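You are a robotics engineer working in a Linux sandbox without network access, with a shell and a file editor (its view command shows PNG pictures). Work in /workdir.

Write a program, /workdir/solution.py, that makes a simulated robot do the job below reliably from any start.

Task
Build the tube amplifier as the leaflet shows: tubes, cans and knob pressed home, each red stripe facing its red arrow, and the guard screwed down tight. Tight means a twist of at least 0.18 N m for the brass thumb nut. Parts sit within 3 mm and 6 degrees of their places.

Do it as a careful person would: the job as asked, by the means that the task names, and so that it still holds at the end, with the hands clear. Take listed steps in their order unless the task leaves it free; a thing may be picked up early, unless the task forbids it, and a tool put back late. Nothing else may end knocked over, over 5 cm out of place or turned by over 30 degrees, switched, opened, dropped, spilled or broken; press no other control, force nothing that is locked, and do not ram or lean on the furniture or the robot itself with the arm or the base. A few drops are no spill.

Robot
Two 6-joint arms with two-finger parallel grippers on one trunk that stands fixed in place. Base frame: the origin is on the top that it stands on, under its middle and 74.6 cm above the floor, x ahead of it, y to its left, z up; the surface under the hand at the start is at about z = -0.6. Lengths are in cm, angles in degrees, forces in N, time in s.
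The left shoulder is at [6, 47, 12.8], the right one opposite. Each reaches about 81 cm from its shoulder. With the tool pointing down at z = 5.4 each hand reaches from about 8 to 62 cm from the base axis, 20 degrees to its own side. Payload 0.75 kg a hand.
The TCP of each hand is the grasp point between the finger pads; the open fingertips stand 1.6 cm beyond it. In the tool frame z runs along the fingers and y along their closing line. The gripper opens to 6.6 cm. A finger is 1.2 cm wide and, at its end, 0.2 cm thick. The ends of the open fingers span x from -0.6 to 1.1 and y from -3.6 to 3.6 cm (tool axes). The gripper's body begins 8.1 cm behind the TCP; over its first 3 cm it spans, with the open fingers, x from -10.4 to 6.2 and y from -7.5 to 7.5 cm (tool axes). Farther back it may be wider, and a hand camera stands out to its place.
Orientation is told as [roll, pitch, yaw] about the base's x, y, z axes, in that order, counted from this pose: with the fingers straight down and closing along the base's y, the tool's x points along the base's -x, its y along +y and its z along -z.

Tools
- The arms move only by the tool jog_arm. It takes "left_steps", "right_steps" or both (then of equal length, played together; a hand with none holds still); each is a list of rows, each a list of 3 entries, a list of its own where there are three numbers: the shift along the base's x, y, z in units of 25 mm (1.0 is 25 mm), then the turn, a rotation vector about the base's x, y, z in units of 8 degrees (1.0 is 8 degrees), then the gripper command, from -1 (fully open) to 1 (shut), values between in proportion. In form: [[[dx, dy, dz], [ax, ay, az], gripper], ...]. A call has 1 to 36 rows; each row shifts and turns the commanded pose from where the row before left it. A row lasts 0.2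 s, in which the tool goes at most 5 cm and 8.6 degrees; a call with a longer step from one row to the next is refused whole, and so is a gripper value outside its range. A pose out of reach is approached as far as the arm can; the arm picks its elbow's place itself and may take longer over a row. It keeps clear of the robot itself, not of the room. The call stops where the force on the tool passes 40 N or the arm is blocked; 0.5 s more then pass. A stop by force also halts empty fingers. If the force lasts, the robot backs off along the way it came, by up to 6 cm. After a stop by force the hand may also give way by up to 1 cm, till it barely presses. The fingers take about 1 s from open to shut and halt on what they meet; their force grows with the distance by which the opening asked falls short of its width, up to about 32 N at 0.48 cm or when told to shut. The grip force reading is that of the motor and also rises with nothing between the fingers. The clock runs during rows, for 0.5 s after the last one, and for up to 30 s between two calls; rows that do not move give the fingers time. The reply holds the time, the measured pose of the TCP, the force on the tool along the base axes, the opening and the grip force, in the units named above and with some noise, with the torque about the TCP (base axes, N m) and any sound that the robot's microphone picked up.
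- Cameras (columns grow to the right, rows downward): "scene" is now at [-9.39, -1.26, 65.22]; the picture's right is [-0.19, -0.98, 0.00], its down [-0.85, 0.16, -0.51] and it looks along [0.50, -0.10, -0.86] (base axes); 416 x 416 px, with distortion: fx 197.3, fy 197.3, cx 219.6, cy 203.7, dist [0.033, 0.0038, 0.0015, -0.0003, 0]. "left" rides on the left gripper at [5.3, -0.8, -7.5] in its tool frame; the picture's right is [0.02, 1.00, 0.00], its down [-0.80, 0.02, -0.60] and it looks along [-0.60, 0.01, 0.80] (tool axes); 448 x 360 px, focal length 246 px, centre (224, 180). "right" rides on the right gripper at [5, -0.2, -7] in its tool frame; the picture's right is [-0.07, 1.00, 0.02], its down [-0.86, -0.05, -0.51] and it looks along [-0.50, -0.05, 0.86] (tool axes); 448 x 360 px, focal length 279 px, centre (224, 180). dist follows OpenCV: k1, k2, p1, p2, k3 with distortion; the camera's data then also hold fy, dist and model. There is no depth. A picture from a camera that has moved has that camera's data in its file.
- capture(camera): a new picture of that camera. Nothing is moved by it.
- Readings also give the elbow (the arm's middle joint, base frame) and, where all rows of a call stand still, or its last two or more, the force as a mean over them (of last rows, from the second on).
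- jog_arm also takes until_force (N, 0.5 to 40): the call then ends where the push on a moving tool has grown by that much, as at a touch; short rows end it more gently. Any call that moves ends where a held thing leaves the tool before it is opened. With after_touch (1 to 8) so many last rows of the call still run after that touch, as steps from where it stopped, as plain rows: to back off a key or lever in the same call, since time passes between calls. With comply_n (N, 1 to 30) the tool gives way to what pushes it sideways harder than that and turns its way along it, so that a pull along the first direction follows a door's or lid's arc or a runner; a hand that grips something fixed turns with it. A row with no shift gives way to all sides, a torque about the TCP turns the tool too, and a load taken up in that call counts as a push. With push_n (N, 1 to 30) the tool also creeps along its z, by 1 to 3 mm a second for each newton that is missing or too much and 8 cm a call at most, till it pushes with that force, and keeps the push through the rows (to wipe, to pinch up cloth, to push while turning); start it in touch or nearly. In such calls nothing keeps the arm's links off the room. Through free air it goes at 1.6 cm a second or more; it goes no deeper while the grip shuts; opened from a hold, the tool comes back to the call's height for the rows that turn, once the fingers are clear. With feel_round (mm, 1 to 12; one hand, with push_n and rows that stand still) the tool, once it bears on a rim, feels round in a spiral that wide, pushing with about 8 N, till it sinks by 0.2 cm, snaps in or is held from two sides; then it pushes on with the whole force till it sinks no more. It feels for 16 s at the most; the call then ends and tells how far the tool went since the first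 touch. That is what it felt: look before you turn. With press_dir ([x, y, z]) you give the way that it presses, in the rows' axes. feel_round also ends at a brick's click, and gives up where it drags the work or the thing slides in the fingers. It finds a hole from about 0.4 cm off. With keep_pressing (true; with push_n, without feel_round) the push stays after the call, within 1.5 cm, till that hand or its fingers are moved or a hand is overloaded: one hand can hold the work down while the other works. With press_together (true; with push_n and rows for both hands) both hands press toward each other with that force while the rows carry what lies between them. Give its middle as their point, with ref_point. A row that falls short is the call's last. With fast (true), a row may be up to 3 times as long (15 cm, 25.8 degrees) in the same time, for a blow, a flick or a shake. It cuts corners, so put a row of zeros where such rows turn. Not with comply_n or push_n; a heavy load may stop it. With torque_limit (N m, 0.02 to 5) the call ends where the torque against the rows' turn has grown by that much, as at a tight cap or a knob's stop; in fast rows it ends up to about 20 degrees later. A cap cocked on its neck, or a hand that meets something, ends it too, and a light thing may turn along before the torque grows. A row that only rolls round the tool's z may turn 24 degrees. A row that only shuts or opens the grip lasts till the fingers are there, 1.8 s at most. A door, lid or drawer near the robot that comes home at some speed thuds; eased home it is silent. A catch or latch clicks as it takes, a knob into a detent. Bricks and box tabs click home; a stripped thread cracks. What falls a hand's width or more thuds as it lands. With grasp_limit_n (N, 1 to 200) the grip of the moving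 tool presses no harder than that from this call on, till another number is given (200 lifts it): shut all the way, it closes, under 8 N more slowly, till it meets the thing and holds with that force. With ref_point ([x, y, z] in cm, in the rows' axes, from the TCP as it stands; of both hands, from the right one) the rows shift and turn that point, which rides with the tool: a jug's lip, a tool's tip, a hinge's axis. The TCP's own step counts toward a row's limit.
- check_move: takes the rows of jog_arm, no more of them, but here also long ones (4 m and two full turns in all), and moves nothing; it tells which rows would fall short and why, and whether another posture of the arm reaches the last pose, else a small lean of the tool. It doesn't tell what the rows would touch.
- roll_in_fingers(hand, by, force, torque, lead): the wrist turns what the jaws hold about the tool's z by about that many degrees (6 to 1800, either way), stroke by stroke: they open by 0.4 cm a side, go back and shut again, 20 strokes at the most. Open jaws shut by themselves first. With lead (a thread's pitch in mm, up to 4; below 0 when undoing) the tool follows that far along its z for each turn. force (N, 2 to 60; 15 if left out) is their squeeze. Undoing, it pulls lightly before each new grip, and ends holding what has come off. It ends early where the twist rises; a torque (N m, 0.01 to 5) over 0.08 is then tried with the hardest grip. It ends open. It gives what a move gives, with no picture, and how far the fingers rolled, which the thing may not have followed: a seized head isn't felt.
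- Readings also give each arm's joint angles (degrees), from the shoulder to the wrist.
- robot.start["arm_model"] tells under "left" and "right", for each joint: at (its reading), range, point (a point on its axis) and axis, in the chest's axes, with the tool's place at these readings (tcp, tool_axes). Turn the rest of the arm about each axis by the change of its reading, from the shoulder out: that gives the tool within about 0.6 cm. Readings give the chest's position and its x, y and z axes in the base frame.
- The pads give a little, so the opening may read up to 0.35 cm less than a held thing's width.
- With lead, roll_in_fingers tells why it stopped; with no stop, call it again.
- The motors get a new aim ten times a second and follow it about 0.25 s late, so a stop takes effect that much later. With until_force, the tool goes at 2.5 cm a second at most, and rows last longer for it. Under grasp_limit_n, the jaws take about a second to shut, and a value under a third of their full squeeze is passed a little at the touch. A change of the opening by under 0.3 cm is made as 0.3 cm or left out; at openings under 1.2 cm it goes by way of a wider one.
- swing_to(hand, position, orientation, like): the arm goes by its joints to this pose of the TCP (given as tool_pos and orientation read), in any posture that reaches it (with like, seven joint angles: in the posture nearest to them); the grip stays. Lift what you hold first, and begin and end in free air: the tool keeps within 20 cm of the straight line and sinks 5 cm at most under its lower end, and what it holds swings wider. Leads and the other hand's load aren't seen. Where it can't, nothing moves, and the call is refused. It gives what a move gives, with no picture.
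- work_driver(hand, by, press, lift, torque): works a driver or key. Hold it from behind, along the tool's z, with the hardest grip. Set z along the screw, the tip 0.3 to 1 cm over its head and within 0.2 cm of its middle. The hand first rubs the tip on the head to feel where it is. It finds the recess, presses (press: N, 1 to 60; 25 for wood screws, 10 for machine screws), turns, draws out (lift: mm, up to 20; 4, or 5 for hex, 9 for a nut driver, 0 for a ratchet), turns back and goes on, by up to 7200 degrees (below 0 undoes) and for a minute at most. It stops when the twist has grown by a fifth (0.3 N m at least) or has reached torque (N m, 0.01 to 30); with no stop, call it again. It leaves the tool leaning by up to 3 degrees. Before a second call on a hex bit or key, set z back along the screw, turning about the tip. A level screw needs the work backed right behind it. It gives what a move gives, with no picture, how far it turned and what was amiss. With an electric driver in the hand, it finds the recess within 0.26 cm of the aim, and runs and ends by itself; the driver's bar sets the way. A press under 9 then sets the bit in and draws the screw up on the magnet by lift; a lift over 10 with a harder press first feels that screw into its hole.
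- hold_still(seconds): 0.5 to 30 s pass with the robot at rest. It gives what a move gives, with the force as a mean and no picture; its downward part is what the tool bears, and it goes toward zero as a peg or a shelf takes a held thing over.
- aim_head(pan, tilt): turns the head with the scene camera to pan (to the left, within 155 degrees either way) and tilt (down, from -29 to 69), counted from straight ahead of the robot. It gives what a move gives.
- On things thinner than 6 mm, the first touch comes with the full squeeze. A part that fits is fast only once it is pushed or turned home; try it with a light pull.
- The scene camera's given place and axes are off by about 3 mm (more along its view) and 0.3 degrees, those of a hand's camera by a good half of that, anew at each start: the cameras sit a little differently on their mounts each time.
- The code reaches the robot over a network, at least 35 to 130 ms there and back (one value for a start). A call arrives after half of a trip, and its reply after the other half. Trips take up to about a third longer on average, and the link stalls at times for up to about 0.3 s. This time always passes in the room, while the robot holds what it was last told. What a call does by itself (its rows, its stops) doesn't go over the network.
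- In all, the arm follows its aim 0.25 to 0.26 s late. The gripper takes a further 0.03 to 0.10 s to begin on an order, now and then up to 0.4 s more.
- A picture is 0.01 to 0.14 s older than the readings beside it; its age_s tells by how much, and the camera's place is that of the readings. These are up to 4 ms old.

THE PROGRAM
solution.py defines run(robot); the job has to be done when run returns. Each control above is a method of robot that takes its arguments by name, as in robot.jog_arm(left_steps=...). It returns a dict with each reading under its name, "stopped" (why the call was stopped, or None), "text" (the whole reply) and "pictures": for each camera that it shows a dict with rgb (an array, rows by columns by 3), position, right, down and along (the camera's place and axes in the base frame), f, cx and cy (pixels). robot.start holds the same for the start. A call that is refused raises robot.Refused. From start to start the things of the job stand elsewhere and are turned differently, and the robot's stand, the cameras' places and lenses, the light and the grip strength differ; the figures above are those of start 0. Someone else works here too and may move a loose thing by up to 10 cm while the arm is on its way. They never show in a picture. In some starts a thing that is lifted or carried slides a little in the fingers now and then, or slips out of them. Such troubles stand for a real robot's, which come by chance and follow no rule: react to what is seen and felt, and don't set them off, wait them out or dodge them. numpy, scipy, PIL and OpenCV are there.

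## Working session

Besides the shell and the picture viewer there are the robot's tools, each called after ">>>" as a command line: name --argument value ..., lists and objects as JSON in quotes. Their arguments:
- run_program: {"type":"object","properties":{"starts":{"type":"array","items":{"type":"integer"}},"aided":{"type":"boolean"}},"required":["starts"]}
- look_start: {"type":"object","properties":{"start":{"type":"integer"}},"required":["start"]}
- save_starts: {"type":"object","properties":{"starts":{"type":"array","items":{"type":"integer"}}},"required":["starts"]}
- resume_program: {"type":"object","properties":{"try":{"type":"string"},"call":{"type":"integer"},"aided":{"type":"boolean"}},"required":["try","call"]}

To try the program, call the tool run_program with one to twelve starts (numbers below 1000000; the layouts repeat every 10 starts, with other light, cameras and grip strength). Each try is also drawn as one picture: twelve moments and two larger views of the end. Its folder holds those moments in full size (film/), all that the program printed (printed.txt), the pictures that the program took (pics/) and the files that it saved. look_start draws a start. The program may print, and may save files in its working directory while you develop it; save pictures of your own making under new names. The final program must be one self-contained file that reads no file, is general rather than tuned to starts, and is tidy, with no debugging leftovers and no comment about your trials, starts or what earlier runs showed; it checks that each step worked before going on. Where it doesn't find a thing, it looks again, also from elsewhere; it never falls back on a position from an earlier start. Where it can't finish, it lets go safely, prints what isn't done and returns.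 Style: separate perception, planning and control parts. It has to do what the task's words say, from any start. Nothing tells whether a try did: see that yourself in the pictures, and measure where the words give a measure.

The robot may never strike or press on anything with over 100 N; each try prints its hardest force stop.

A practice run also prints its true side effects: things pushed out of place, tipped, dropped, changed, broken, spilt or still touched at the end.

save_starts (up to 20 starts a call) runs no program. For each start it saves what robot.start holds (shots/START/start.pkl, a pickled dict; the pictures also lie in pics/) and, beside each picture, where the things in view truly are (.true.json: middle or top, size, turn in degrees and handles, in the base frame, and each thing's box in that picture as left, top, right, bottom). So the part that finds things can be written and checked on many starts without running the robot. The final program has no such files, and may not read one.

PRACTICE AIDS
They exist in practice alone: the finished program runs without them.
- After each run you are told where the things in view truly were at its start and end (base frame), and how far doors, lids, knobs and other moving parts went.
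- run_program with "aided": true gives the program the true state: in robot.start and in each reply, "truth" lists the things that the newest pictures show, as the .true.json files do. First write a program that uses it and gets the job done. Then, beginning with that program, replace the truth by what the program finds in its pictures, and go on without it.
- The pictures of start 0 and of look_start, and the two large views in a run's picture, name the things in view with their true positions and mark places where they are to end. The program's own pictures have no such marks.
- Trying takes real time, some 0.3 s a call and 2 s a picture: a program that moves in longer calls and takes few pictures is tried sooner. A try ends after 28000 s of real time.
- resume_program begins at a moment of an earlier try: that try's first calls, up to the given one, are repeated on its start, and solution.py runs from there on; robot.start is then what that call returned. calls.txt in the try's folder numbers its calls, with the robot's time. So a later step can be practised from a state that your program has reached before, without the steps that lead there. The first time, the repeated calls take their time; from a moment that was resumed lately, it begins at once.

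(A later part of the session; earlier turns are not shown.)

```bash
cd /workdir && cat src/24_kit.py src/26_world.py src/30_vision.py
```

```text
# ======================================================================================
# Models: the kit at its nominal size
# ======================================================================================

def patch(xs, ys, z, rgb):
    """Rows of x, y, z and the colour expected there."""
    return np.array([[x, y, z, *rgb] for x in xs for y in ys], float)


def outline(half_x, half_y, centre, colour, spacing):
    """The edges of a level rectangle."""
    return join([line_edge(centre + out * a - along * (b - 0.3), centre + out * a + along * (b - 0.3), out, colour,
                           max(int(2 * b / spacing), 6))
                 for out, along, a, b in ((X, Y, half_x, half_y), (-X, Y, half_x, half_y),
                                          (Y, X, half_y, half_x), (-Y, X, half_y, half_x))])


FELT_RGB = (85, 100, 70)


class Chassis:
    """The origin is the middle of the top plate; x runs from V1 to V4, y from knob to transformer."""

    HEIGHT = 5.2
    ROW = -0.5
    SOCKET_TOP = 0.93
    ROD_X, ROD_TOP, ROD_RADIUS = 10.8, 12.05, 0.3
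    LARGE_X, SMALL_X = 2.8, 7.2
    CAN_X, CAN_Y = 8.5, 5.2
    KNOB_Y, SHAFT_TOP = -6.0, 1.4
    GREY_SPOTS = patch(np.linspace(-3, 3, 7), [4.5, 5.2, 6.0], 6.3, ())
    PATCHES = np.concatenate([
        patch(np.linspace(-10.5, 10.5, 8), [-7.5, -4.5], 0, (215, 205, 170)),
        patch([-10.6, -6.0, 6.0, 10.6], [2.2, 7.6], 0, (215, 205, 170)),
        patch([-2.7, -0.9, 0.9, 2.7], [3.5, 5.2, 6.9], 5.5, (70, 70, 70)),
        patch([-CAN_X, CAN_X], [CAN_Y], 0.7, (70, 70, 70)),
        patch([-12.5, 12.5], np.linspace(-7.5, 7.5, 5), 0, (85, 60, 45)),
        patch(np.linspace(-10, 10, 6), [-12, 12], -2.5, FELT_RGB)])

    def edges(self, eye):
        edges = []
        for side in (-1, 1):
            edges.append(line_edge([side * 11.47, -8, -0.1], [side * 11.47, 8, -0.1], side * X, -BRIGHT, 24))
            rim = line_edge([-11, side * 8.49, -0.12], [11, side * 8.49, -0.12], side * Y, -BRIGHT, 32)
            edges.append(choose(rim, facing(rim, eye) < -0.02))
            for x, outer, inner in ((self.LARGE_X, 1.69, 0.99), (self.SMALL_X, 1.19, 0.69)):
                edges.append(circle_edge([side * x, self.ROW, self.SOCKET_TOP], outer, [0, 0, -1, 0], 20))
                edges.append(hole_edges([side * x, self.ROW, 0.86], inner, 0.09, BRIGHT, 20, eye))
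            for height, sense in ((0.9, -1), (0.0, 1)):
                ring = circle_edge([side * self.CAN_X, self.CAN_Y, height], 1.33, BRIGHT, 28)
                edges.append(choose(ring, sense * facing(ring, eye) > 0))
            x, green = side * self.LARGE_X, [0, 1, 0, 0]
            edges += [line_edge([x + lean * 0.06, -2.36, 0], [x + lean * 0.28, -2.96, 0], [lean, 0.4, 0], green, 3)
                      for lean in (-1, 1)]
            edges.append(line_edge([x - 0.2, -3.1, 0], [x + 0.2, -3.1, 0], -Y, green, 3))
        return join(edges)

    def body(self):
        return box([-12.9, -8.7, -self.HEIGHT], [12.9, 8.7, 0])

    def transformer(self):
        return [box([-3.7, 2.7, 0], [3.7, 7.7, 5.9]), box([-4.1, 4.0, 0], [4.1, 6.4, 6.4])]

    def rods(self):
        return [post(side * self.ROD_X, self.ROW, self.ROD_RADIUS, 0, self.ROD_TOP) for side in (-1, 1)]

    def screens(self):
        return self.transformer() + self.rods()

    def solids(self):
        sockets = [post(side * x, y, radius, 0, self.SOCKET_TOP) for side in (-1, 1) for x, y, radius in (
            (self.LARGE_X, self.ROW, 1.7), (self.SMALL_X, self.ROW, 1.2), (self.CAN_X, self.CAN_Y, 1.35))]
        shaft = post(0, self.KNOB_Y, 0.3, 0, self.SHAFT_TOP)
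        return [self.body(), shaft] + sockets + self.transformer() + self.rods()


class Board:
    """The origin is the middle of the felt; x runs from the rack to the guard's sleepers."""

    THICKNESS = 1.0
    RACK = np.array([-28.0, -6.5, 1.6])
    # x and y from the rack's middle, radius
    HOLES = ((-7, 4.5, 1.0), (0, 4.5, 1.0), (7, 4.5, 0.75), (-7, -4.5, 0.7), (0, -4.5, 0.7), (7, -4.5, 0.75))
    PATCHES = np.concatenate([
        patch(RACK[0] + np.linspace(-9.5, 9.5, 6), RACK[1] + np.array([-6.5, -2, 2, 6.5]), 1.6, (225, 195, 130)),
        patch(RACK[0] + np.linspace(-9.5, 9.5, 6), [4, 12], 0, FELT_RGB),
        patch([-15.5], [-14, -10, -6, -2], 0, FELT_RGB),
        patch([20, 26, 32, 39], [-5, 5, 14.5], 0, FELT_RGB),
        patch([-10, -4, 2, 8], [-14.5], 0, FELT_RGB)])

    def edges(self, eye):
        rack = outline(10.52, 7.52, self.RACK, -BRIGHT, 0.7)
        holes = [circle_edge(self.RACK + [x, y, 0], radius, BRIGHT, 16) for x, y, radius in self.HOLES]
        return join([choose(rack, facing(rack, eye) < 0), outline(40.6, 16.1, np.zeros(3), BRIGHT, 1.5), *holes])

    def screens(self):
        return [box(self.RACK - [10.2, 7.2, 1.6], self.RACK + [10.2, 7.2, -0.3])]

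    def levels(self):
        """Table, felt, rack and sleepers: what things may lie on."""
        return [box([-150, -150, -20], [150, 150, -self.THICKNESS]), box([-41, -16.5, -1], [41, 16.5, 0]),
                box(self.RACK - [10.5, 7.5, 1.6], self.RACK + [10.5, 7.5, 0]),
                *(box([x - 0.5, -14.1, 0], [x + 0.5, -8.1, 1.4]) for x in (21.0, 31.0))]

    def leaflet(self):
        return box([-80, 0, -2], [80, 30, 31]).moved(shift(y=19) @ turn("x", -20))

    def solids(self):
        return self.levels() + [post(x, 9, 0.3, 0, 2) for x in (22.0, 29.5)] + [self.leaflet()]


class Spindle:
    """A part that is round about its z axis, with the origin in the face on which it is seated.

    `profile` lists height, radius, and the colour by which the surface from the entry before
    up to there stands out (None for a mirror).
    """

    def __init__(self, name, profile, mark, pins=None, bore=None, keyed=False):
        self.name, self.profile, self.keyed = name, profile, keyed
        self.mark = mark
        self.pins = pins
        self.bore = bore
        self.length = max(z for z, _, _ in profile)
        self.radius = max(r for _, r, _ in profile)
        self.bottom = -pins.length if pins else 0.0

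    def edges(self, eye):
        edges, faces = [], []
        bearing, distance = heading(eye), max(norm(eye[:2]), 1e-6)
        around = turn("z", bearing + np.arange(7.5, 360, 15))[:, :3, 0]
        for (z0, r0, _), (z1, r1, colour) in zip(self.profile, self.profile[1:]):
            radial, axial = unit([z1 - z0, r0 - r1])
            faces.append((radial * around + axial * Z, colour))
            cosine = (radial * r0 + axial * (z0 - eye[2])) / max(radial * distance, 1e-6)
            if colour is not None and abs(cosine) < 1 and z1 - z0 > 0.25:
                for out in turn("z", bearing + np.degrees(np.arccos(cosine)) * np.array([-1, 1]))[:, :3, 0]:
                    count = int(np.ceil((z1 - z0) * distance / norm(eye) / 0.3))
                    edges.append(line_edge(r0 * out + z0 * Z, r1 * out + z1 * Z, out, -colour, count))
        for (z, r, _), (below, lower), (above, upper) in zip(self.profile[1:], faces, faces[1:]):
            points = r * around + z * Z
            first, second = (dot(unit(eye - points), normals) for normals in (below, above))
            change = (0 if upper is None else upper) - (0 if lower is None else lower)
            for shown, outward, colour in (((first > 0.1) & (second <= 0.1), below + above, lower),
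                                           ((first <= 0.1) & (second > 0.1), below + above, upper),
                                           ((first > 0.1) & (second > 0.1) & np.any(change), below - above, change)):
                if colour is not None and shown.any():
                    edges.append(choose(Edges(points, np.cross(Z, around), outward,
                                              np.tile(-colour, (len(points), 1))), shown))
        return join(edges)

    def screens(self):
        return [post(0, 0, min(r0, r1) - 0.22, z0 + 0.2, z1 - 0.2)
                for (z0, r0, _), (z1, r1, _) in zip(self.profile, self.profile[1:]) if z1 - z0 > 1]

    def solids(self):
        pins = [post(0, 0, self.pins.radius, self.bottom, 0)] if self.pins else []
        return [post(0, 0, self.radius, 0, self.length)] + pins

    def attitudes(self):
        """For each way of resting on level ground, the poses with the mark above the origin."""
        lying = turn("z", np.arange(0, 360, 12)) @ shift(-self.mark.height, 0, self.radius) @ turn("y", 90)
        return {"lying": lying, "upright": np.eye(4)[None], "inverted": (shift(z=self.length) @ turn("y", 180))[None]}


class Guard:
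    """The bar over the tubes. The origin is the middle of its lower face; x runs along it."""

    name = "guard"
    HALF_LENGTH, HALF_WIDTH, THICKNESS = 12.2, 2.0, 0.5
    HOLES = [(side * x, radius) for side in (-1, 1)
             for x, radius in ((Chassis.LARGE_X, 0.78), (Chassis.SMALL_X, 0.78), (Chassis.ROD_X, 0.37))]

    def __init__(self, mark):
        self.mark = mark

    def edges(self, eye):
        top, bottom = (outline(self.HALF_LENGTH, self.HALF_WIDTH, z * Z, ANY_COLOUR, 0.5) for z in (self.THICKNESS, 0))
        holes = [circle_edge([x, 0, self.THICKNESS], radius, ANY_COLOUR, 12) for x, radius in self.HOLES]
        return join([choose(top, facing(top, eye) < 0.05), choose(bottom, facing(bottom, eye) >= 0.05), *holes])

    def screens(self):
        return []

    def solids(self):
        return [box([-self.HALF_LENGTH, -self.HALF_WIDTH, 0], [self.HALF_LENGTH, self.HALF_WIDTH, self.THICKNESS])]

    def attitudes(self):
        return {"upright": shift(z=1.0) @ turn("z", np.arange(0, 180, 4))}


# A mark is the blob by which a part is first noticed: its height on the axis, radius and colour.
Mark = namedtuple("Mark", "height radius colour")
Pins = namedtuple("Pins", "length radius")
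Bore = namedtuple("Bore", "depth radius")

CHASSIS, BOARD = Chassis(), Board()
CAN = Spindle("can", [(0, 0, None), (0, 1.25, BLACK), (4.85, 1.25, BLUE), (5.05, 1.05, BLUE), (5.05, 0, None)],
              Mark(2.5, 1.25, BLUE), pins=Pins(0.9, 0.65))
LARGE_TUBE = Spindle("large tube", [(0, 0, None), (0, 1.6, BLACK), (2.1, 1.6, BLACK), (2.2, 1.47, BLACK),
                                    (7.1, 1.47, PALE), (7.7, 1.15, PALE), (8.2, 0, None)],
                     Mark(4.9, 1.47, PALE), pins=Pins(0.9, 0.9), keyed=True)
SMALL_TUBE = Spindle("small tube", [(0, 0, None), (0, 1.06, WHITE), (0.35, 1.04, WHITE), (4.4, 1.02, PALE),
                                    (5.1, 0.8, PALE), (5.5, 0, None)],
                     Mark(2.5, 1.03, PALE), pins=Pins(0.9, 0.6))
KNOB = Spindle("knob", [(0, 0, None), (0, 1.5, BLACK), (1.65, 1.5, BLACK), (1.8, 1.38, None), (1.8, 1.05, None),
                        (1.8, 0, BRIGHT)],
               Mark(1.8, 1.05, PALE), bore=Bore(1.2, 0.35))
PILLAR = Spindle("pillar", [(0, 0, None), (0, 0.72, ANY_COLOUR), (10.4, 0.72, ANY_COLOUR), (10.4, 0.4, BRIGHT),
                            (10.4, 0, None)],
                 Mark(10.4, 0.72, PALE), bore=Bore(10.4, 0.38))
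NUT = Spindle("thumb nut", [(0, 0, None), (0, 1.3, YELLOW), (1.6, 1.3, YELLOW), (1.6, 0, 0.6 * YELLOW + 0.8 * BRIGHT)],
              Mark(1.5, 1.3, 0.6 * YELLOW + 0.8 * BRIGHT), bore=Bore(1.2, 0.35))
GUARD = Guard(Mark(0.5, 2.0, COLOURLESS))
# ======================================================================================
# Models: what is known of the work
# ======================================================================================

@dataclass(eq=False)
class Part:
    kind: object
    pose: np.ndarray
    seated: bool = False


@dataclass
class World:
    scale: float
    chassis: np.ndarray
    board: np.ndarray
    parts: list = field(default_factory=list)

    def placed(self, solids, pose):
        return [solid.scaled(self.scale).moved(pose) for solid in solids]

    def shape_of(self, part):
        return self.placed(part.kind.solids(), part.pose)

    def fixtures(self):
        return self.placed(BOARD.solids(), self.board) + self.placed(CHASSIS.solids(), self.chassis)

    def obstacles(self, *ignored):
        return (STAND + self.fixtures()
                + [solid for part in self.parts if part not in ignored for solid in self.shape_of(part)])

    def screens(self, *ignored):
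        """What may hide a part from a camera."""
        return (self.placed([CHASSIS.body(), *CHASSIS.screens()], self.chassis)
                + self.placed(BOARD.screens(), self.board)
                + [solid for part in self.parts if part not in ignored for solid in self.shape_of(part)])

    def ground(self, points):
        """The height of the table, board or rack under each point."""
        heights = np.full(points.shape[:-1], -np.inf)
        for level in self.placed(BOARD.levels()[:3], self.board):
            inside = (np.abs((points - origin(level.pose)) @ level.pose[:3, :2]) < level.half[:2]).all(-1)
            heights = np.where(inside, origin(level.pose)[2] + level.half[2], heights)
        return heights
# ======================================================================================
# Perception: pictures and the fitting of shapes to their edges
# ======================================================================================

def camera_pose(picture):
    pose = shift_by(picture["position"])
    axes = np.column_stack([picture["right"], picture["down"], picture["along"]])
    pose[:3, :3] = Rotation.from_matrix(axes).as_matrix()
    return pose


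def sample(image, pixels):
    """Bilinear lookup at an array of (column, row) pairs; zero outside the image."""
    flat = pixels.reshape(-1, 2).astype(np.float32)
    padded = np.pad(flat, ((0, 1024 - len(flat) % 1024), (0, 0))).reshape(-1, 1024, 2)
    values = cv2.remap(image, padded, None, cv2.INTER_LINEAR)
    return values.reshape((-1,) + image.shape[2:])[:len(flat)].reshape(pixels.shape[:-1] + image.shape[2:])


class View:
    """A picture without distortion, its camera's pose, and which of its pixels show the work."""

    def __init__(self, picture, pose, gains=1.0):
        self.pose = pose
        self.focal = picture["f"]
        self.centre = np.array([picture["cx"], picture["cy"]]) - 0.5
        rgb = np.ascontiguousarray(picture["rgb"])
        if "dist" in picture:
            lens = np.array([[self.focal, 0, self.centre[0]],
                             [0, picture.get("fy", self.focal), self.centre[1]], [0, 0, 1]])
            ideal = np.array([[self.focal, 0, self.centre[0]], [0, self.focal, self.centre[1]], [0, 0, 1]])
            maps = cv2.initUndistortRectifyMap(lens, np.asarray(picture["dist"], float), None, ideal,
                                               rgb.shape[1::-1], cv2.CV_32FC1)
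            rgb = cv2.remap(rgb, *maps, cv2.INTER_CUBIC)
        self.rgb = rgb
        smooth = cv2.GaussianBlur((rgb * gains).astype(np.float32), (0, 0), 0.7)
        self.image = np.dstack([smooth, np.ptp(smooth, axis=2)])
        self.known_slopes = {}
        self.clear = np.zeros(rgb.shape[:2], np.uint8)
        self.clear[3:-3, 3:-3] = 1

    @property
    def eye(self):
        return origin(self.pose)

    def local(self, points):
        return (points - self.eye) @ self.pose[:3, :3]

    def pixels(self, points):
        local = self.local(points)
        return local[..., :2] / np.maximum(local[..., 2:], 0.1) * self.focal + self.centre

    def rays(self, pixels):
        flat = (pixels - self.centre) / self.focal
        return np.concatenate([flat, np.ones_like(flat[..., :1])], -1) @ self.pose[:3, :3].T

    def on_level(self, pixels, height):
        rays = self.rays(np.asarray(pixels, float))
        return self.eye + rays * (height - self.eye[2]) / np.minimum(rays[..., 2:], -1e-3)

    def blank(self, corners, border):
        """Marks what the hull of these corners covers as not showing the work."""
        hull = cv2.convexHull(np.clip(self.pixels(corners), -5000, 5000).astype(np.int32))
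        cv2.fillConvexPoly(self.clear, hull, 0)
        cv2.polylines(self.clear, [hull], True, 0, 2 * border + 1)

    def sees(self, points, screens=()):
        seen = sample(self.clear, self.pixels(points)) > 0
        for solid in screens:
            seen &= ~solid.hides(points, self.eye)
        return seen

    def slopes(self, blur):
        """How the picture, smoothed by `blur` pixels, changes to the right and downward."""
        if blur not in self.known_slopes:
            smooth = cv2.GaussianBlur(self.image, (0, 0), blur)
            self.known_slopes = {blur: [cv2.Sobel(smooth, cv2.CV_32F, *order, scale=np.hypot(blur, 1) / 8)
                                        * self.clear[..., None] for order in ((1, 0), (0, 1))]}
        return self.known_slopes[blur]

    def normals(self, pose, edges):
        """Pixels of the edges of a shape at one pose or many, and their outward unit normals."""
        pixels = self.pixels(apply(pose, edges.points))
        along = self.pixels(apply(pose, edges.points + 0.01 * edges.tangents)) - pixels
        out = self.pixels(apply(pose, edges.points + 0.01 * edges.outward)) - pixels
        normals = unit(along[..., ::-1] * [-1, 1])
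        return pixels, normals * np.where(dot(normals, out) < 0, -1, 1)[..., None]


def visible_edges(shape, scale, pose, view, screens=()):
    """The edges of a shape that the view should show, in the shape's frame and at its scale."""
    edges = shape.edges(apply(inverse(pose), view.eye) / scale)
    edges = edges._replace(points=edges.points * scale)
    screens = [*screens, *(solid.scaled(scale).moved(pose).grown(0.15) for solid in shape.screens())]
    return choose(edges, view.sees(apply(pose, edges.points), screens))


def edge_strength(change, colour):
    """How well changes of colour across edges agree with what is expected there."""
    return np.where(colour.any(-1), dot(change, colour), norm(change) / np.sqrt(3))


def nearest_edges(view, pixels, normals, colour, reach):
    """Offsets along the normals to the picture's edges, and the strengths of those edges."""
    steps = np.arange(-reach - 1, reach + 1.01, 0.5)
    profiles = sample(view.image, pixels[:, None] + steps[:, None] * normals[:, None])
    strength = edge_strength(profiles[:, 2:] - profiles[:, :-2], colour[:, None])
    before, here, after = strength[:, :-2], strength[:, 1:-1], strength[:, 2:]
    steps = steps[2:-2]
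    peaks = np.where((here >= before) & (here > after), np.maximum(here, 0), 0)
    best = np.arange(len(pixels)), np.argmax(np.sqrt(peaks) * np.exp(-0.7 * (steps / reach) ** 2), 1)
    bend = np.minimum(before[best] - 2 * here[best] + after[best], -1e-6)
    return steps[best[1]] + 0.25 * np.clip((before[best] - after[best]) / bend, -1, 1), peaks[best]


def edge_scores(view, edges, poses, blur):
    """For each pose, the summed agreement of the edges with the picture smoothed by `blur` pixels."""
    scores = np.zeros(len(poses))
    if not len(edges.points):
        return scores
    for first in range(0, len(poses), 1000):
        pixels, normals = view.normals(poses[first:first + 1000], edges)
        right, down = (sample(slope, pixels) for slope in view.slopes(blur))
        across = right * normals[..., :1] + down * normals[..., 1:]
        along = down * normals[..., :1] - right * normals[..., 1:]
        strength = edge_strength(across, edges.colour) - np.abs(edge_strength(along, edges.colour))
        scores[first:first + 1000] = np.tanh(strength / 10).sum(-1)
    return scores


# information: inverse covariance of the pose's twist from the pictures alone;
# support: the share of the expected edges that were found; count: how many were expected
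Fit = namedtuple("Fit", "pose information support count")


def fit_shape(shape, scale, guess, views, spread, reaches=(6, 4, 3, 2), screens=(), start=None):
    """The pose near the guess at which the shape's edges lie on those of the pictures.

    `spread` is how far the guess may be off, along and about the axes of the shape.
    """
    pose = guess if start is None else start
    prior = np.diag(1.0 / np.square(spread))
    for reach in reaches:
        rows, offsets, found = [], [], []
        for view in views:
            edges = visible_edges(shape, scale, pose, view, screens)
            pixels, normals = view.normals(pose, edges)
            offset, strength = nearest_edges(view, pixels, normals, edges.colour, reach)
            nudged = view.pixels(apply(pose @ twist(1e-3 * np.eye(6)), edges.points))
            rows.append(dot(nudged - pixels, normals).T / 1e-3)
            offsets.append(offset)
            found.append(strength > 2.5)
        rows, offsets, found = map(np.concatenate, (rows, offsets, found))
        drift, step = untwist(inverse(guess) @ pose), np.zeros(6)
        for tolerance in reach * np.array([1.0, 0.6, 0.4, 0.25, 0.2]):
            weights = found / (1 + ((offsets - rows @ step) / tolerance) ** 2) / (2.5 * tolerance) ** 2
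            information = rows.T @ (rows * weights[:, None])
            step = np.linalg.solve(information + prior, rows.T @ (weights * offsets) - prior @ drift)
        pose = pose @ twist(step)
    agreeing = found & (np.abs(offsets - rows @ step) < 0.8)
    return Fit(pose, information, agreeing.sum() / max(len(agreeing), 1), len(agreeing))


def find_chassis_near(view, scale, guess, screens=()):
    """Fits the chassis in a view whose camera may be turned by several degrees."""
    edges = visible_edges(CHASSIS, scale, guess, view, screens)
    nod, pan, roll = grid(np.arange(-8, 8.1, 1.0), np.arange(-8, 8.1, 1.0), np.arange(-6, 6.1, 3.0))
    poses = view.pose @ turn("x", nod) @ turn("y", pan) @ turn("z", roll) @ inverse(view.pose) @ guess
    best = poses[np.argmax(edge_scores(view, choose(edges, slice(None, None, 2)), poses, 2.0))]
    return fit_shape(CHASSIS, scale, best, [view], [2, 2, 2, 4, 4, 4], (10, 7, 5, 3, 2, 2), screens)
```

```bash
cd /workdir && cat src/32_finding.py src/35_calibration.py src/50_routes.py src/60_control.py
```

```text
# ======================================================================================
# Perception: finding the chassis, the board and the loose parts
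# ======================================================================================

def patch_scores(view, shape, scale, poses):
    """For each pose, the correlation of the shape's colour patches with the picture."""
    expected = shape.PATCHES[:, 3:].ravel()
    scores = []
    for first in range(0, len(poses), 2000):
        pixels = view.pixels(apply(poses[first:first + 2000], scale * shape.PATCHES[:, :3]))
        seen = sample(view.image, pixels)[..., :3].reshape(len(pixels), -1)
        scores.append(unit(seen - seen.mean(1, keepdims=True)) @ unit(expected - expected.mean()))
    return np.concatenate(scores)


def rough_poses(view, shape, scale, middle, reach, turn_step):
    """The likeliest level poses of a big shape within reach of a point, the best one first."""
    x, y, yaw = grid(*(np.arange(-r, r, 1.5) for r in reach), np.arange(0, 360, turn_step))
    poses = shift_by(middle) @ shift(x, y) @ turn("z", yaw)
    scores = patch_scores(view, shape, scale, poses)
    dx, dy, dyaw = grid(np.linspace(-1.5, 1.5, 7), np.linspace(-1.5, 1.5, 7), np.linspace(-1, 1, 7) * turn_step)
    found = []
    for _ in range(6):
        best = np.argmax(scores)
        near = poses[best] @ shift(dx, dy) @ turn("z", dyaw)
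        fine = patch_scores(view, shape, scale, near)
        found.append((fine.max(), near[np.argmax(fine)]))
        scores[(np.hypot(x - x[best], y - y[best]) < 4) & (np.abs(wrap(yaw - yaw[best])) < 2.5 * turn_step)] = -1
    return [pose for _, pose in sorted(found, key=lambda entry: -entry[0])]


def fit_board(world, views):
    screens = world.placed([CHASSIS.body(), *CHASSIS.screens()], world.chassis)
    dx, dy, yaw = grid(np.arange(-3, 3.1, 0.5), np.arange(-3, 3.1, 0.5), np.arange(-8, 8.1, 1.0))
    rack = shift_by(world.scale * BOARD.RACK)
    poses = world.board @ rack @ shift(dx, dy) @ turn("z", yaw) @ inverse(rack)
    scores = sum(edge_scores(view, visible_edges(BOARD, world.scale, world.board, view, screens), poses, 2.5)
                 for view in views if view.sees(apply(world.board @ rack, BOARD.PATCHES[:24, :3] - BOARD.RACK)).any())
    return fit_shape(BOARD, world.scale, poses[np.argmax(scores)], views, [2, 2, 0.3, 0.01, 0.01, 3],
                     (12, 9, 6, 4, 3), screens)


def blob_map(view, mark, scale, height):
    """How much each pixel stands out as the middle of a mark that lies at this height."""
    distance = norm(view.on_level([view.centre[0], 0.5 * view.centre[1]], height) - view.eye)
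    radius = np.clip(view.focal * mark.radius * scale / distance, 3, 40)
    tone = cv2.resize(view.image @ mark.colour.astype(np.float32), None, fx=3 / radius, fy=3 / radius,
                      interpolation=cv2.INTER_AREA)
    blobs = cv2.morphologyEx(cv2.GaussianBlur(tone, (0, 0), 1.2), cv2.MORPH_TOPHAT,
                             cv2.getStructuringElement(cv2.MORPH_ELLIPSE, (13, 13)))
    return cv2.resize(cv2.GaussianBlur(blobs, (0, 0), 1.5), view.clear.shape[::-1], interpolation=cv2.INTER_CUBIC)


def likely_spots(world, kind, attitude, views, spots, count):
    """Those of the spots on the ground over which the pictures best show a part's mark."""
    marks = spots + world.scale * apply(attitude, kind.mark.height * Z)
    total, weight = np.zeros(len(spots)), np.full(len(spots), 0.15)
    for view in views:
        seen = view.sees(marks)
        seen[seen] = view.sees(marks[seen], world.screens()[:2])
        nearness = (30 / norm(marks[seen] - view.eye)) ** 4
        blobs = blob_map(view, kind.mark, world.scale, np.median(marks[:, 2]))
        total[seen] += nearness * sample(blobs, view.pixels(marks[seen]))
        weight[seen] += nearness
    scores = total / weight
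    for _ in range(count):
        best = np.argmax(scores)
        if scores[best] <= 0:
            return
        yield spots[best]
        scores[norm(spots - spots[best]) < 1.5 + kind.mark.radius] = 0


def free_spots(world, middle, reach, ignored=(), spacing=0.4):
    """A grid of the points on the ground round a middle that nothing known takes up."""
    x, y = grid(*(np.arange(-r, r, spacing) for r in reach))
    spots = np.column_stack([x + middle[0], y + middle[1], np.zeros(len(x))])
    spots[:, 2] = world.ground(spots)
    taken = world.placed([CHASSIS.body()], world.chassis) + [solid.grown(-2.0) for solid in STAND if solid.round]
    for part in set(world.parts) - set(ignored):
        taken += world.shape_of(part)
    return spots[clearance(np.column_stack([spots + Z, np.full(len(x), 0.7)])[:, None], taken, 0.1) > 0]


def nearest_views(views, points, screens, count):
    """The views that show the points best."""
    merits = [view.sees(points, screens).mean() ** 2 / norm(view.eye - points[0]) for view in views]
    return [views[k] for k in np.argsort(merits)[::-1][:count] if merits[k] > 0.5 * max(merits)]


def search_pose(world, kind, attitudes, spot, views, screens):
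    """Of the given attitudes near a spot on the ground, the pose that best fits the pictures."""
    attitudes = attitudes.copy()
    attitudes[:, :3, 3] *= world.scale
    extent = np.abs(attitudes[0, :2, :3]) @ kind.solids()[0].half
    along, across = grid(*(np.linspace(-r, r, 2 * int(r / 0.3) + 1) for r in np.maximum(0.65 * extent, 0.9)))
    best, best_score = None, -np.inf
    for attitude in attitudes:
        poses = shift_by(spot) @ attitude @ inverse(attitudes[0]) @ shift(along, across) @ attitudes[0]
        total, count = np.zeros(len(poses)), 12
        for view in views:
            edges = choose(visible_edges(kind, world.scale, shift_by(spot) @ attitude, view, screens),
                           slice(None, None, 2))
            blur = round(view.focal * 0.18 / norm(view.eye - spot), 1)
            total += edge_scores(view, edges, poses, blur)
            count += len(edges.points)
        if total.max() / count > best_score:
            best, best_score = poses[np.argmax(total)], total.max() / count
    return best


def likeness(world, kind, pose, views, screens):
    """How well the pictures bear out a part at this pose, from about 0 to 1."""
    total, count = 0.0, 20
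    for view in views:
        edges = visible_edges(kind, world.scale, pose, view, screens)
        total += edge_scores(view, edges, pose[None], 0.8)[0]
        count += len(edges.points)
    return total / count


def candidates(world, kind, views, spots, count, ignored=()):
    """Poses at which a part of this kind may lie on the spots, each with its likeness."""
    screens = world.screens(*ignored)
    found = []
    for attitudes in kind.attitudes().values():
        for spot in likely_spots(world, kind, attitudes[0], views, spots, count):
            mark = spot + world.scale * apply(attitudes[0], kind.mark.height * Z)
            chosen = nearest_views(views, mark + kind.mark.radius * np.array([0 * X, X, -X, Y, -Y]), screens, 3)
            if chosen:
                pose = search_pose(world, kind, attitudes, spot, chosen, screens)
                pose = fit_shape(kind, world.scale, pose, chosen, [0.3, 0.3, 0.3, 3, 3, 3], (4, 3, 2), screens).pose
                found.append((likeness(world, kind, pose, chosen, screens), pose))
    return sorted(found, key=lambda entry: -entry[0])
# ======================================================================================
# Perception: calibration of arms and hand cameras on the board and the chassis
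# ======================================================================================

# seen: a shape at nominal size in the camera's frame;
# target: 0 for the board, then one number for each place at which the chassis has stood
Sighting = namedtuple("Sighting", "hand motors seen information target")


class Calibration:
    """Finds joint offsets, camera mounts, the tilt of the arms' feet, the kit's scale and its poses together."""

    # how far an arm may be off: joint offsets, then shift and turn of its foot and of its camera
    ARM_SPREAD = np.r_[[0.7, 0.7, 0.7, 3, 3, 3], [0.15, 0.15, 0.15, 0.35, 0.35, 0.01], [0.2] * 6]
    ENCODER_NOISE = 0.035

    def __init__(self, arms, world):
        self.arms, self.world = arms, world
        self.first_scale = world.scale
        self.guesses = [world.board, world.chassis]
        self.sightings = []
        self.state = np.zeros(2 * len(self.ARM_SPREAD) + 2 + 3 * len(self.guesses))

    def adopt(self, state):
        """Sets the arms and the world to this state; returns the targets' poses in it."""
        for arm, values in zip(self.arms.values(), state[:36].reshape(2, -1)):
            arm.kinematics.offset, foot, mount = np.split(self.ARM_SPREAD * values, 3)
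            arm.kinematics.foot = shift_by(arm.kinematics.shoulder) @ twist(foot)
            arm.mount = arm.given_mount @ twist(mount)
        self.world.scale = self.first_scale * (1 + 0.04 * state[36])
        x, y, yaw = state[38:].reshape(-1, 3).T
        poses = np.array(self.guesses) @ shift(2 * x, 2 * y) @ turn("z", 4 * yaw)
        poses[:, 2, 3] = self.guesses[0][2, 3] + state[37]
        poses[1:, 2, 3] += CHASSIS.HEIGHT * self.world.scale
        self.world.board, self.world.chassis = poses[0], poses[-1]
        return poses

    def add(self, arm, motors, view, shape, fit):
        seen = inverse(view.pose) @ fit.pose
        seen[:3, 3] /= self.world.scale
        wobble = arm.kinematics.jacobian(motors, origin(fit.pose)) * self.ENCODER_NOISE
        back = fit.pose[:3, :3].T
        wobble = np.vstack([back @ np.radians(wobble[:3]), back @ wobble[3:]])
        covariance = (np.linalg.inv(fit.information + 1e-3 * np.eye(6)) + wobble @ wobble.T
                      + np.diag(np.square([0.01, 0.01, 0.02, 0.05, 0.05, 0.02])))
        target = 0 if shape is BOARD else len(self.guesses) - 1
        self.sightings.append(Sighting(arm.hand, motors, seen, np.linalg.inv(covariance), target))

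    def solve(self):
        roots = np.array([np.linalg.cholesky(s.information).T for s in self.sightings])
        motors = np.array([s.motors for s in self.sightings])
        hands = np.array([s.hand for s in self.sightings])

        def residuals(state):
            poses = self.adopt(state)
            seen = np.array([s.seen for s in self.sightings])
            seen[:, :3, 3] *= self.world.scale
            for hand, arm in self.arms.items():
                own = hands == hand
                seen[own] = arm.camera(motors[own] + arm.kinematics.offset) @ seen[own]
            errors = untwist(inverse(poses[[s.target for s in self.sightings]]) @ seen)
            return np.concatenate([(roots @ errors[..., None]).ravel(), state])

        self.state = least_squares(residuals, self.state, loss="soft_l1", f_scale=2.5, max_nfev=10).x
        self.misfit = residuals(self.state)[:-len(self.state)].reshape(-1, 6)
# ======================================================================================
# Planning: free ways and viewpoints for an arm
# ======================================================================================

JOINT_EFFORT = np.array([1.2, 1.2, 1.0, 0.6, 0.7, 0.45]) / 100


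def effort(change):
    return norm(change * JOINT_EFFORT)


class Space:
    """The room that an arm has, with its fingers at some opening and perhaps a load in them."""

    def __init__(self, kinematics, solids, opening, load=None):
        self.kinematics, self.solids = kinematics, solids
        self.hand = np.concatenate([finger_balls(opening), PALM_BALLS] + ([] if load is None else [load]))

    def gaps(self, q, enough=3.0):
        links = self.kinematics.links(q)
        balls = np.concatenate([carry(links[5], self.hand), carry(links[2], FOREARM_BALLS)], -2)
        return clearance(balls, self.solids, enough)

    def detours(self, start, goal, count, rng):
        """Postures to go by: above either end, and scattered about the direct way."""
        ends = self.kinematics.tool(np.array([start, goal]))
        raised = [shift(z=height) @ ends @ shift(z=-back) for height, back in ((5, 0), (12, 0), (0, 6), (6, 10))]
        between = start + rng.uniform(0, 1, (count, 1)).round(1) * (goal - start)
        scatter = (rng.normal(0, 1, (count, 6)) * [15, 10, 15, 20, 20, 15] - [0, 25, 0, 0, 0, 0])
        q = np.concatenate([self.kinematics.joints(np.concatenate(raised)),
                            between + scatter * rng.uniform(0.2, 1 + count / 200, (count, 1))])
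        return q[self.kinematics.slack(q) > 0]

    def route(self, start, goal, margin=1.6):
        """Joint waypoints from start to goal that keep the margin, or None. Near the ends, where
        the gap may be smaller, the way has to lead out into the open."""
        ends = origin(self.kinematics.tool(np.array([start, goal])))
        end_gaps = self.gaps(np.array([start, goal]))

        def free(q):
            away = norm(origin(self.kinematics.tool(q))[:, None] - ends)
            return self.gaps(q) >= np.minimum((end_gaps - 0.25 + 0.15 * away).min(1), margin)

        rng = np.random.default_rng(0)
        for count in (40, 150, 400):
            nodes = self.detours(start, goal, count, rng)
            nodes = np.concatenate([[start, goal], nodes[free(nodes)]])
            lengths = effort(nodes[:, None] - nodes) + 0.08
            checked = set()
            for _ in range(3 * count):
                before = dijkstra(lengths, indices=1, return_predecessors=True)[1]
                if before[0] < 0:
                    break
                way = [0]
                while way[-1] != 1:
                    way.append(before[way[-1]])
                for a, b in set(zip(way, way[1:])) - checked:
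                    if not free(np.linspace(nodes[a], nodes[b], int(60 * lengths[a, b]))).all():
                        lengths[a, b] = lengths[b, a] = np.inf
                        break
                    checked.add((a, b))
                else:
                    return nodes[way[1:]]
        return None

    def viewpoints(self, mount, target, distances, slants):
        """Postures in which the hand's camera sees the target past the fingers, and the ways
        from the target to the camera. Slants are counted from straight above."""
        azimuth, slant, distance, roll = grid(np.arange(0, 360, 20), slants, distances, np.arange(0, 360, 30))
        gazes = (shift_by(target) @ turn("z", azimuth) @ turn("y", 180 - slant) @ shift(z=-distance)
                 @ turn("z", roll))
        q = self.kinematics.joints(gazes @ turn("y", 12) @ shift_by(-origin(mount)))
        usable = self.kinematics.slack(q) > 4
        for solid in self.solids:
            if solid.distance(target) > 0.2:
                usable &= ~solid.hides(origin(gazes), target)
        usable[usable] = self.gaps(q[usable]) > 2.0
        return q[usable], unit(origin(gazes[usable]) - target)
# ======================================================================================
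# Control: moving the soft arms accurately
# ======================================================================================

class Arm:
    """Drives one arm along joint paths, making up for the sag and the friction of its joints."""

    STIFFNESS = np.radians([43.0, 265.0, 227.0, 10.6, 37.0, 10.4])     # N m for a degree
    FRICTION = np.array([0.13, 0.50, 0.37, 0.07, 0.16, 0.11])          # degrees
    FRICTION_BY_LOAD = np.array([0.0, 0.075, 0.0, 0.25, 0.2, 0.0])     # degrees for a N m
    SAG = np.array([0.0, 0.26, 0.25, 0.0, 0.04, 0.0])
    SAG_BY_LOAD = np.array([0.0, 0.184, 0.0, 0.52, 0.39, 0.0])

    def __init__(self, robot, hand):
        self.robot, self.hand = robot, hand
        self.kinematics = Kinematics(hand, robot.start)
        self.read(robot.start)
        picture = robot.start["pictures"].get(hand) or robot.capture(camera=hand)["pictures"][hand]
        self.colour_gains = np.ones(3)
        self.given_mount = inverse(self.kinematics.tool(self.motors)) @ camera_pose(picture)
        self.mount = self.given_mount
        self.sense = np.zeros(6)
        self.strain = np.zeros(6)
        self.asked_opening = self.opening
        self.at_rest = True

    def read(self, reply):
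        """Takes the motor angles that best agree with the rounded readings of joints and tool."""
        motors = np.delete(np.array(reply[self.hand + "_joint angles"], float), 2)
        attitude = Rotation.from_euler("xyz", reply[self.hand + "_orientation"], degrees=True)
        tool = self.kinematics.tool(motors)
        spin = attitude * Rotation.from_matrix(np.diag([-1.0, 1.0, -1.0]) @ tool[:3, :3].T)
        weights = np.repeat([1 / 0.01, 1 / np.radians(0.03)], 3)
        errors = np.r_[reply[self.hand + "_tool_pos"] - origin(tool), spin.as_rotvec()] * weights
        rows = np.radians(self.kinematics.jacobian(motors)) * weights[:, None]
        self.motors = motors + np.linalg.solve(rows.T @ rows + np.eye(6) / 0.03 ** 2, rows.T @ errors)
        self.opening = reply[self.hand + "_opening"]
        self.reply = reply

    @property
    def q(self):
        return self.motors + self.kinematics.offset

    @property
    def pose(self):
        return self.kinematics.tool(self.q)

    def camera(self, q):
        return self.kinematics.tool(q) @ self.mount

    def aim(self, q, sense):
        """The motor aim under which joints that move in this sense come to rest at q."""
        load = self.kinematics.weight_torques(q)
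        return (q - self.kinematics.offset - self.SAG - self.SAG_BY_LOAD * load
                + sense * (self.FRICTION + self.FRICTION_BY_LOAD * np.abs(load)))

    def send(self, aims, **options):
        """Jogs from the first aim through the others. Returns False if the robot stopped the move."""
        poses = self.kinematics.tool(np.array(aims))
        shifts = np.diff(origin(poses), axis=0) / 2.5
        turns = untwist(poses[1:] @ inverse(poses[:-1]))[:, 3:] / 8.0
        grip = float(np.clip(1 - 2 * self.asked_opening / FULL_OPENING, -1, 1))
        rows = [[a.tolist(), b.tolist(), grip] for a, b in zip(shifts, turns)]
        for first in range(0, len(rows), 36):
            self.read(self.robot.jog_arm(**{self.hand + "_steps": rows[first:first + 36]}, **options))
            if self.reply["stopped"]:
                self.sense, self.strain = np.zeros(6), np.zeros(6)
                return False
        return True

    def paced(self, waypoints, speed):
        """One set of joint angles for each row, easing in and out, at `speed` cm a row at most."""
        knots = np.array([self.q, *waypoints])
        dense = np.concatenate([np.linspace(a, b, 24, endpoint=False) for a, b in zip(knots, knots[1:])]
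                               + [knots[-1:]])
        poses = self.kinematics.tool(dense)
        steps = untwist(inverse(poses[:-1]) @ poses[1:])
        lengths = np.maximum.reduce([norm(steps[:, :3]), norm(steps[:, 3:]) / 1.8,
                                     np.abs(np.diff(dense, axis=0)).max(1) / 2.2])
        way = np.r_[0, np.cumsum(lengths + 1e-9)]
        count = int(np.ceil(way[-1] / speed + (1.3 if way[-1] > speed / 2 else 0)))
        shares = np.minimum.reduce([np.ones(count), 0.6 * np.arange(1, count + 1), 0.37 * np.arange(count, 0, -1)])
        stations = np.cumsum(shares) / shares.sum() * way[-1]
        return np.column_stack([np.interp(stations, way, angles) for angles in dense.T])

    def follow(self, waypoints, speed=3.5, rest=0, force=None):
        """Goes through joint waypoints, then stays for `rest` rows. With a force (a vector), the
        aim ends so far beyond the last waypoint that the tool, if held there, presses with it."""
        path = self.paced(waypoints, speed)
        strain = np.zeros(6)
        if force is not None:
            strain = self.kinematics.jacobian(path[-1])[:3].T @ force / 100 / self.STIFFNESS
        strains = np.linspace(self.strain, strain, len(path) + 1)
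        senses = [self.sense]
        for change in np.diff([self.q, *path], axis=0):
            senses.append(np.where(np.abs(change) > 0.004, np.sign(change), senses[-1]))
        aims = list(self.aim(np.array([self.q, *path]), np.array(senses)) + strains)
        self.sense, self.strain, self.at_rest = senses[-1], strain, rest >= 3
        return self.send(aims + aims[-1:] * rest)

    def straight(self, target, count=None):
        """Joint waypoints along the straight way to a tool pose."""
        start = self.pose
        step = untwist(inverse(start) @ target)
        count = count or int(np.ceil(max(norm(step[:3]), norm(step[3:]) / 3) + 1e-6))
        path = self.kinematics.joints(start @ twist(np.outer(np.arange(1, count + 1) / count, step)))
        if self.kinematics.slack(path).min() < -3 or np.abs(np.diff([self.q, *path], axis=0)).max() > 40:
            raise Setback(f"the {self.hand} arm cannot go straight to its goal")
        return path

    def glide(self, target, speed=1.0, rest=0, force=None):
        return self.follow(self.straight(target), speed, rest, force)

    def settle(self, target, point=np.zeros(3), tolerance=0.05, tries=6):
        """Creeps till a point of the tool is within the tolerance of where the target pose has it."""
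        for _ in range(tries):
            miss = apply(target, point) - apply(self.pose, point)
            lean = untwist(target @ inverse(self.pose))[3:]
            if norm(miss * [1, 1, 0.5]) < tolerance and norm(lean) < 0.5 + 4 * tolerance:
                return
            self.follow([self.q + self.nudge(miss, lean, apply(self.pose, point))], rest=3)

    def nudge(self, miss, lean, point):
        """A small change of the joints that corrects the tool, reversing as few of them as it can."""
        jacobian = self.kinematics.jacobian(self.q, point)
        weights = np.array([1, 1, 0.5, 0.12, 0.12, 0.12])
        rows = np.vstack([np.radians(jacobian[:3]), jacobian[3:]]) * weights[:, None]
        wanted = np.r_[miss, lean] * weights
        options = []
        for moving in itertools.product((0.0, 1.0), repeat=6):
            used = rows * moving
            change = np.linalg.solve(used.T @ used + 1e-3 * np.eye(6), used.T @ wanted)
            doubt = moving * (0.02 + 0.15 * self.FRICTION * (change * self.sense <= 0))
            options.append((np.sum((used @ change - wanted) ** 2) + np.sum((rows * doubt) ** 2), change))
        return min(options, key=lambda option: option[0])[1]

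    def set_opening(self, opening, **options):
        self.asked_opening = opening
        self.at_rest = True
        return self.send([self.motors] * 3, **options)

    def look(self):
        """A picture from the hand's camera, with the arm at rest and the fingers blanked."""
        if not self.at_rest:
            self.read(self.robot.hold_still(seconds=0.6))
            self.at_rest = True
        picture = self.robot.capture(camera=self.hand)["pictures"][self.hand]
        view = View(picture, self.camera(self.q), self.colour_gains)
        for side in (-1, 1):
            view.blank(apply(self.pose, finger_corners(self.opening, side)), 6)
        return view
```

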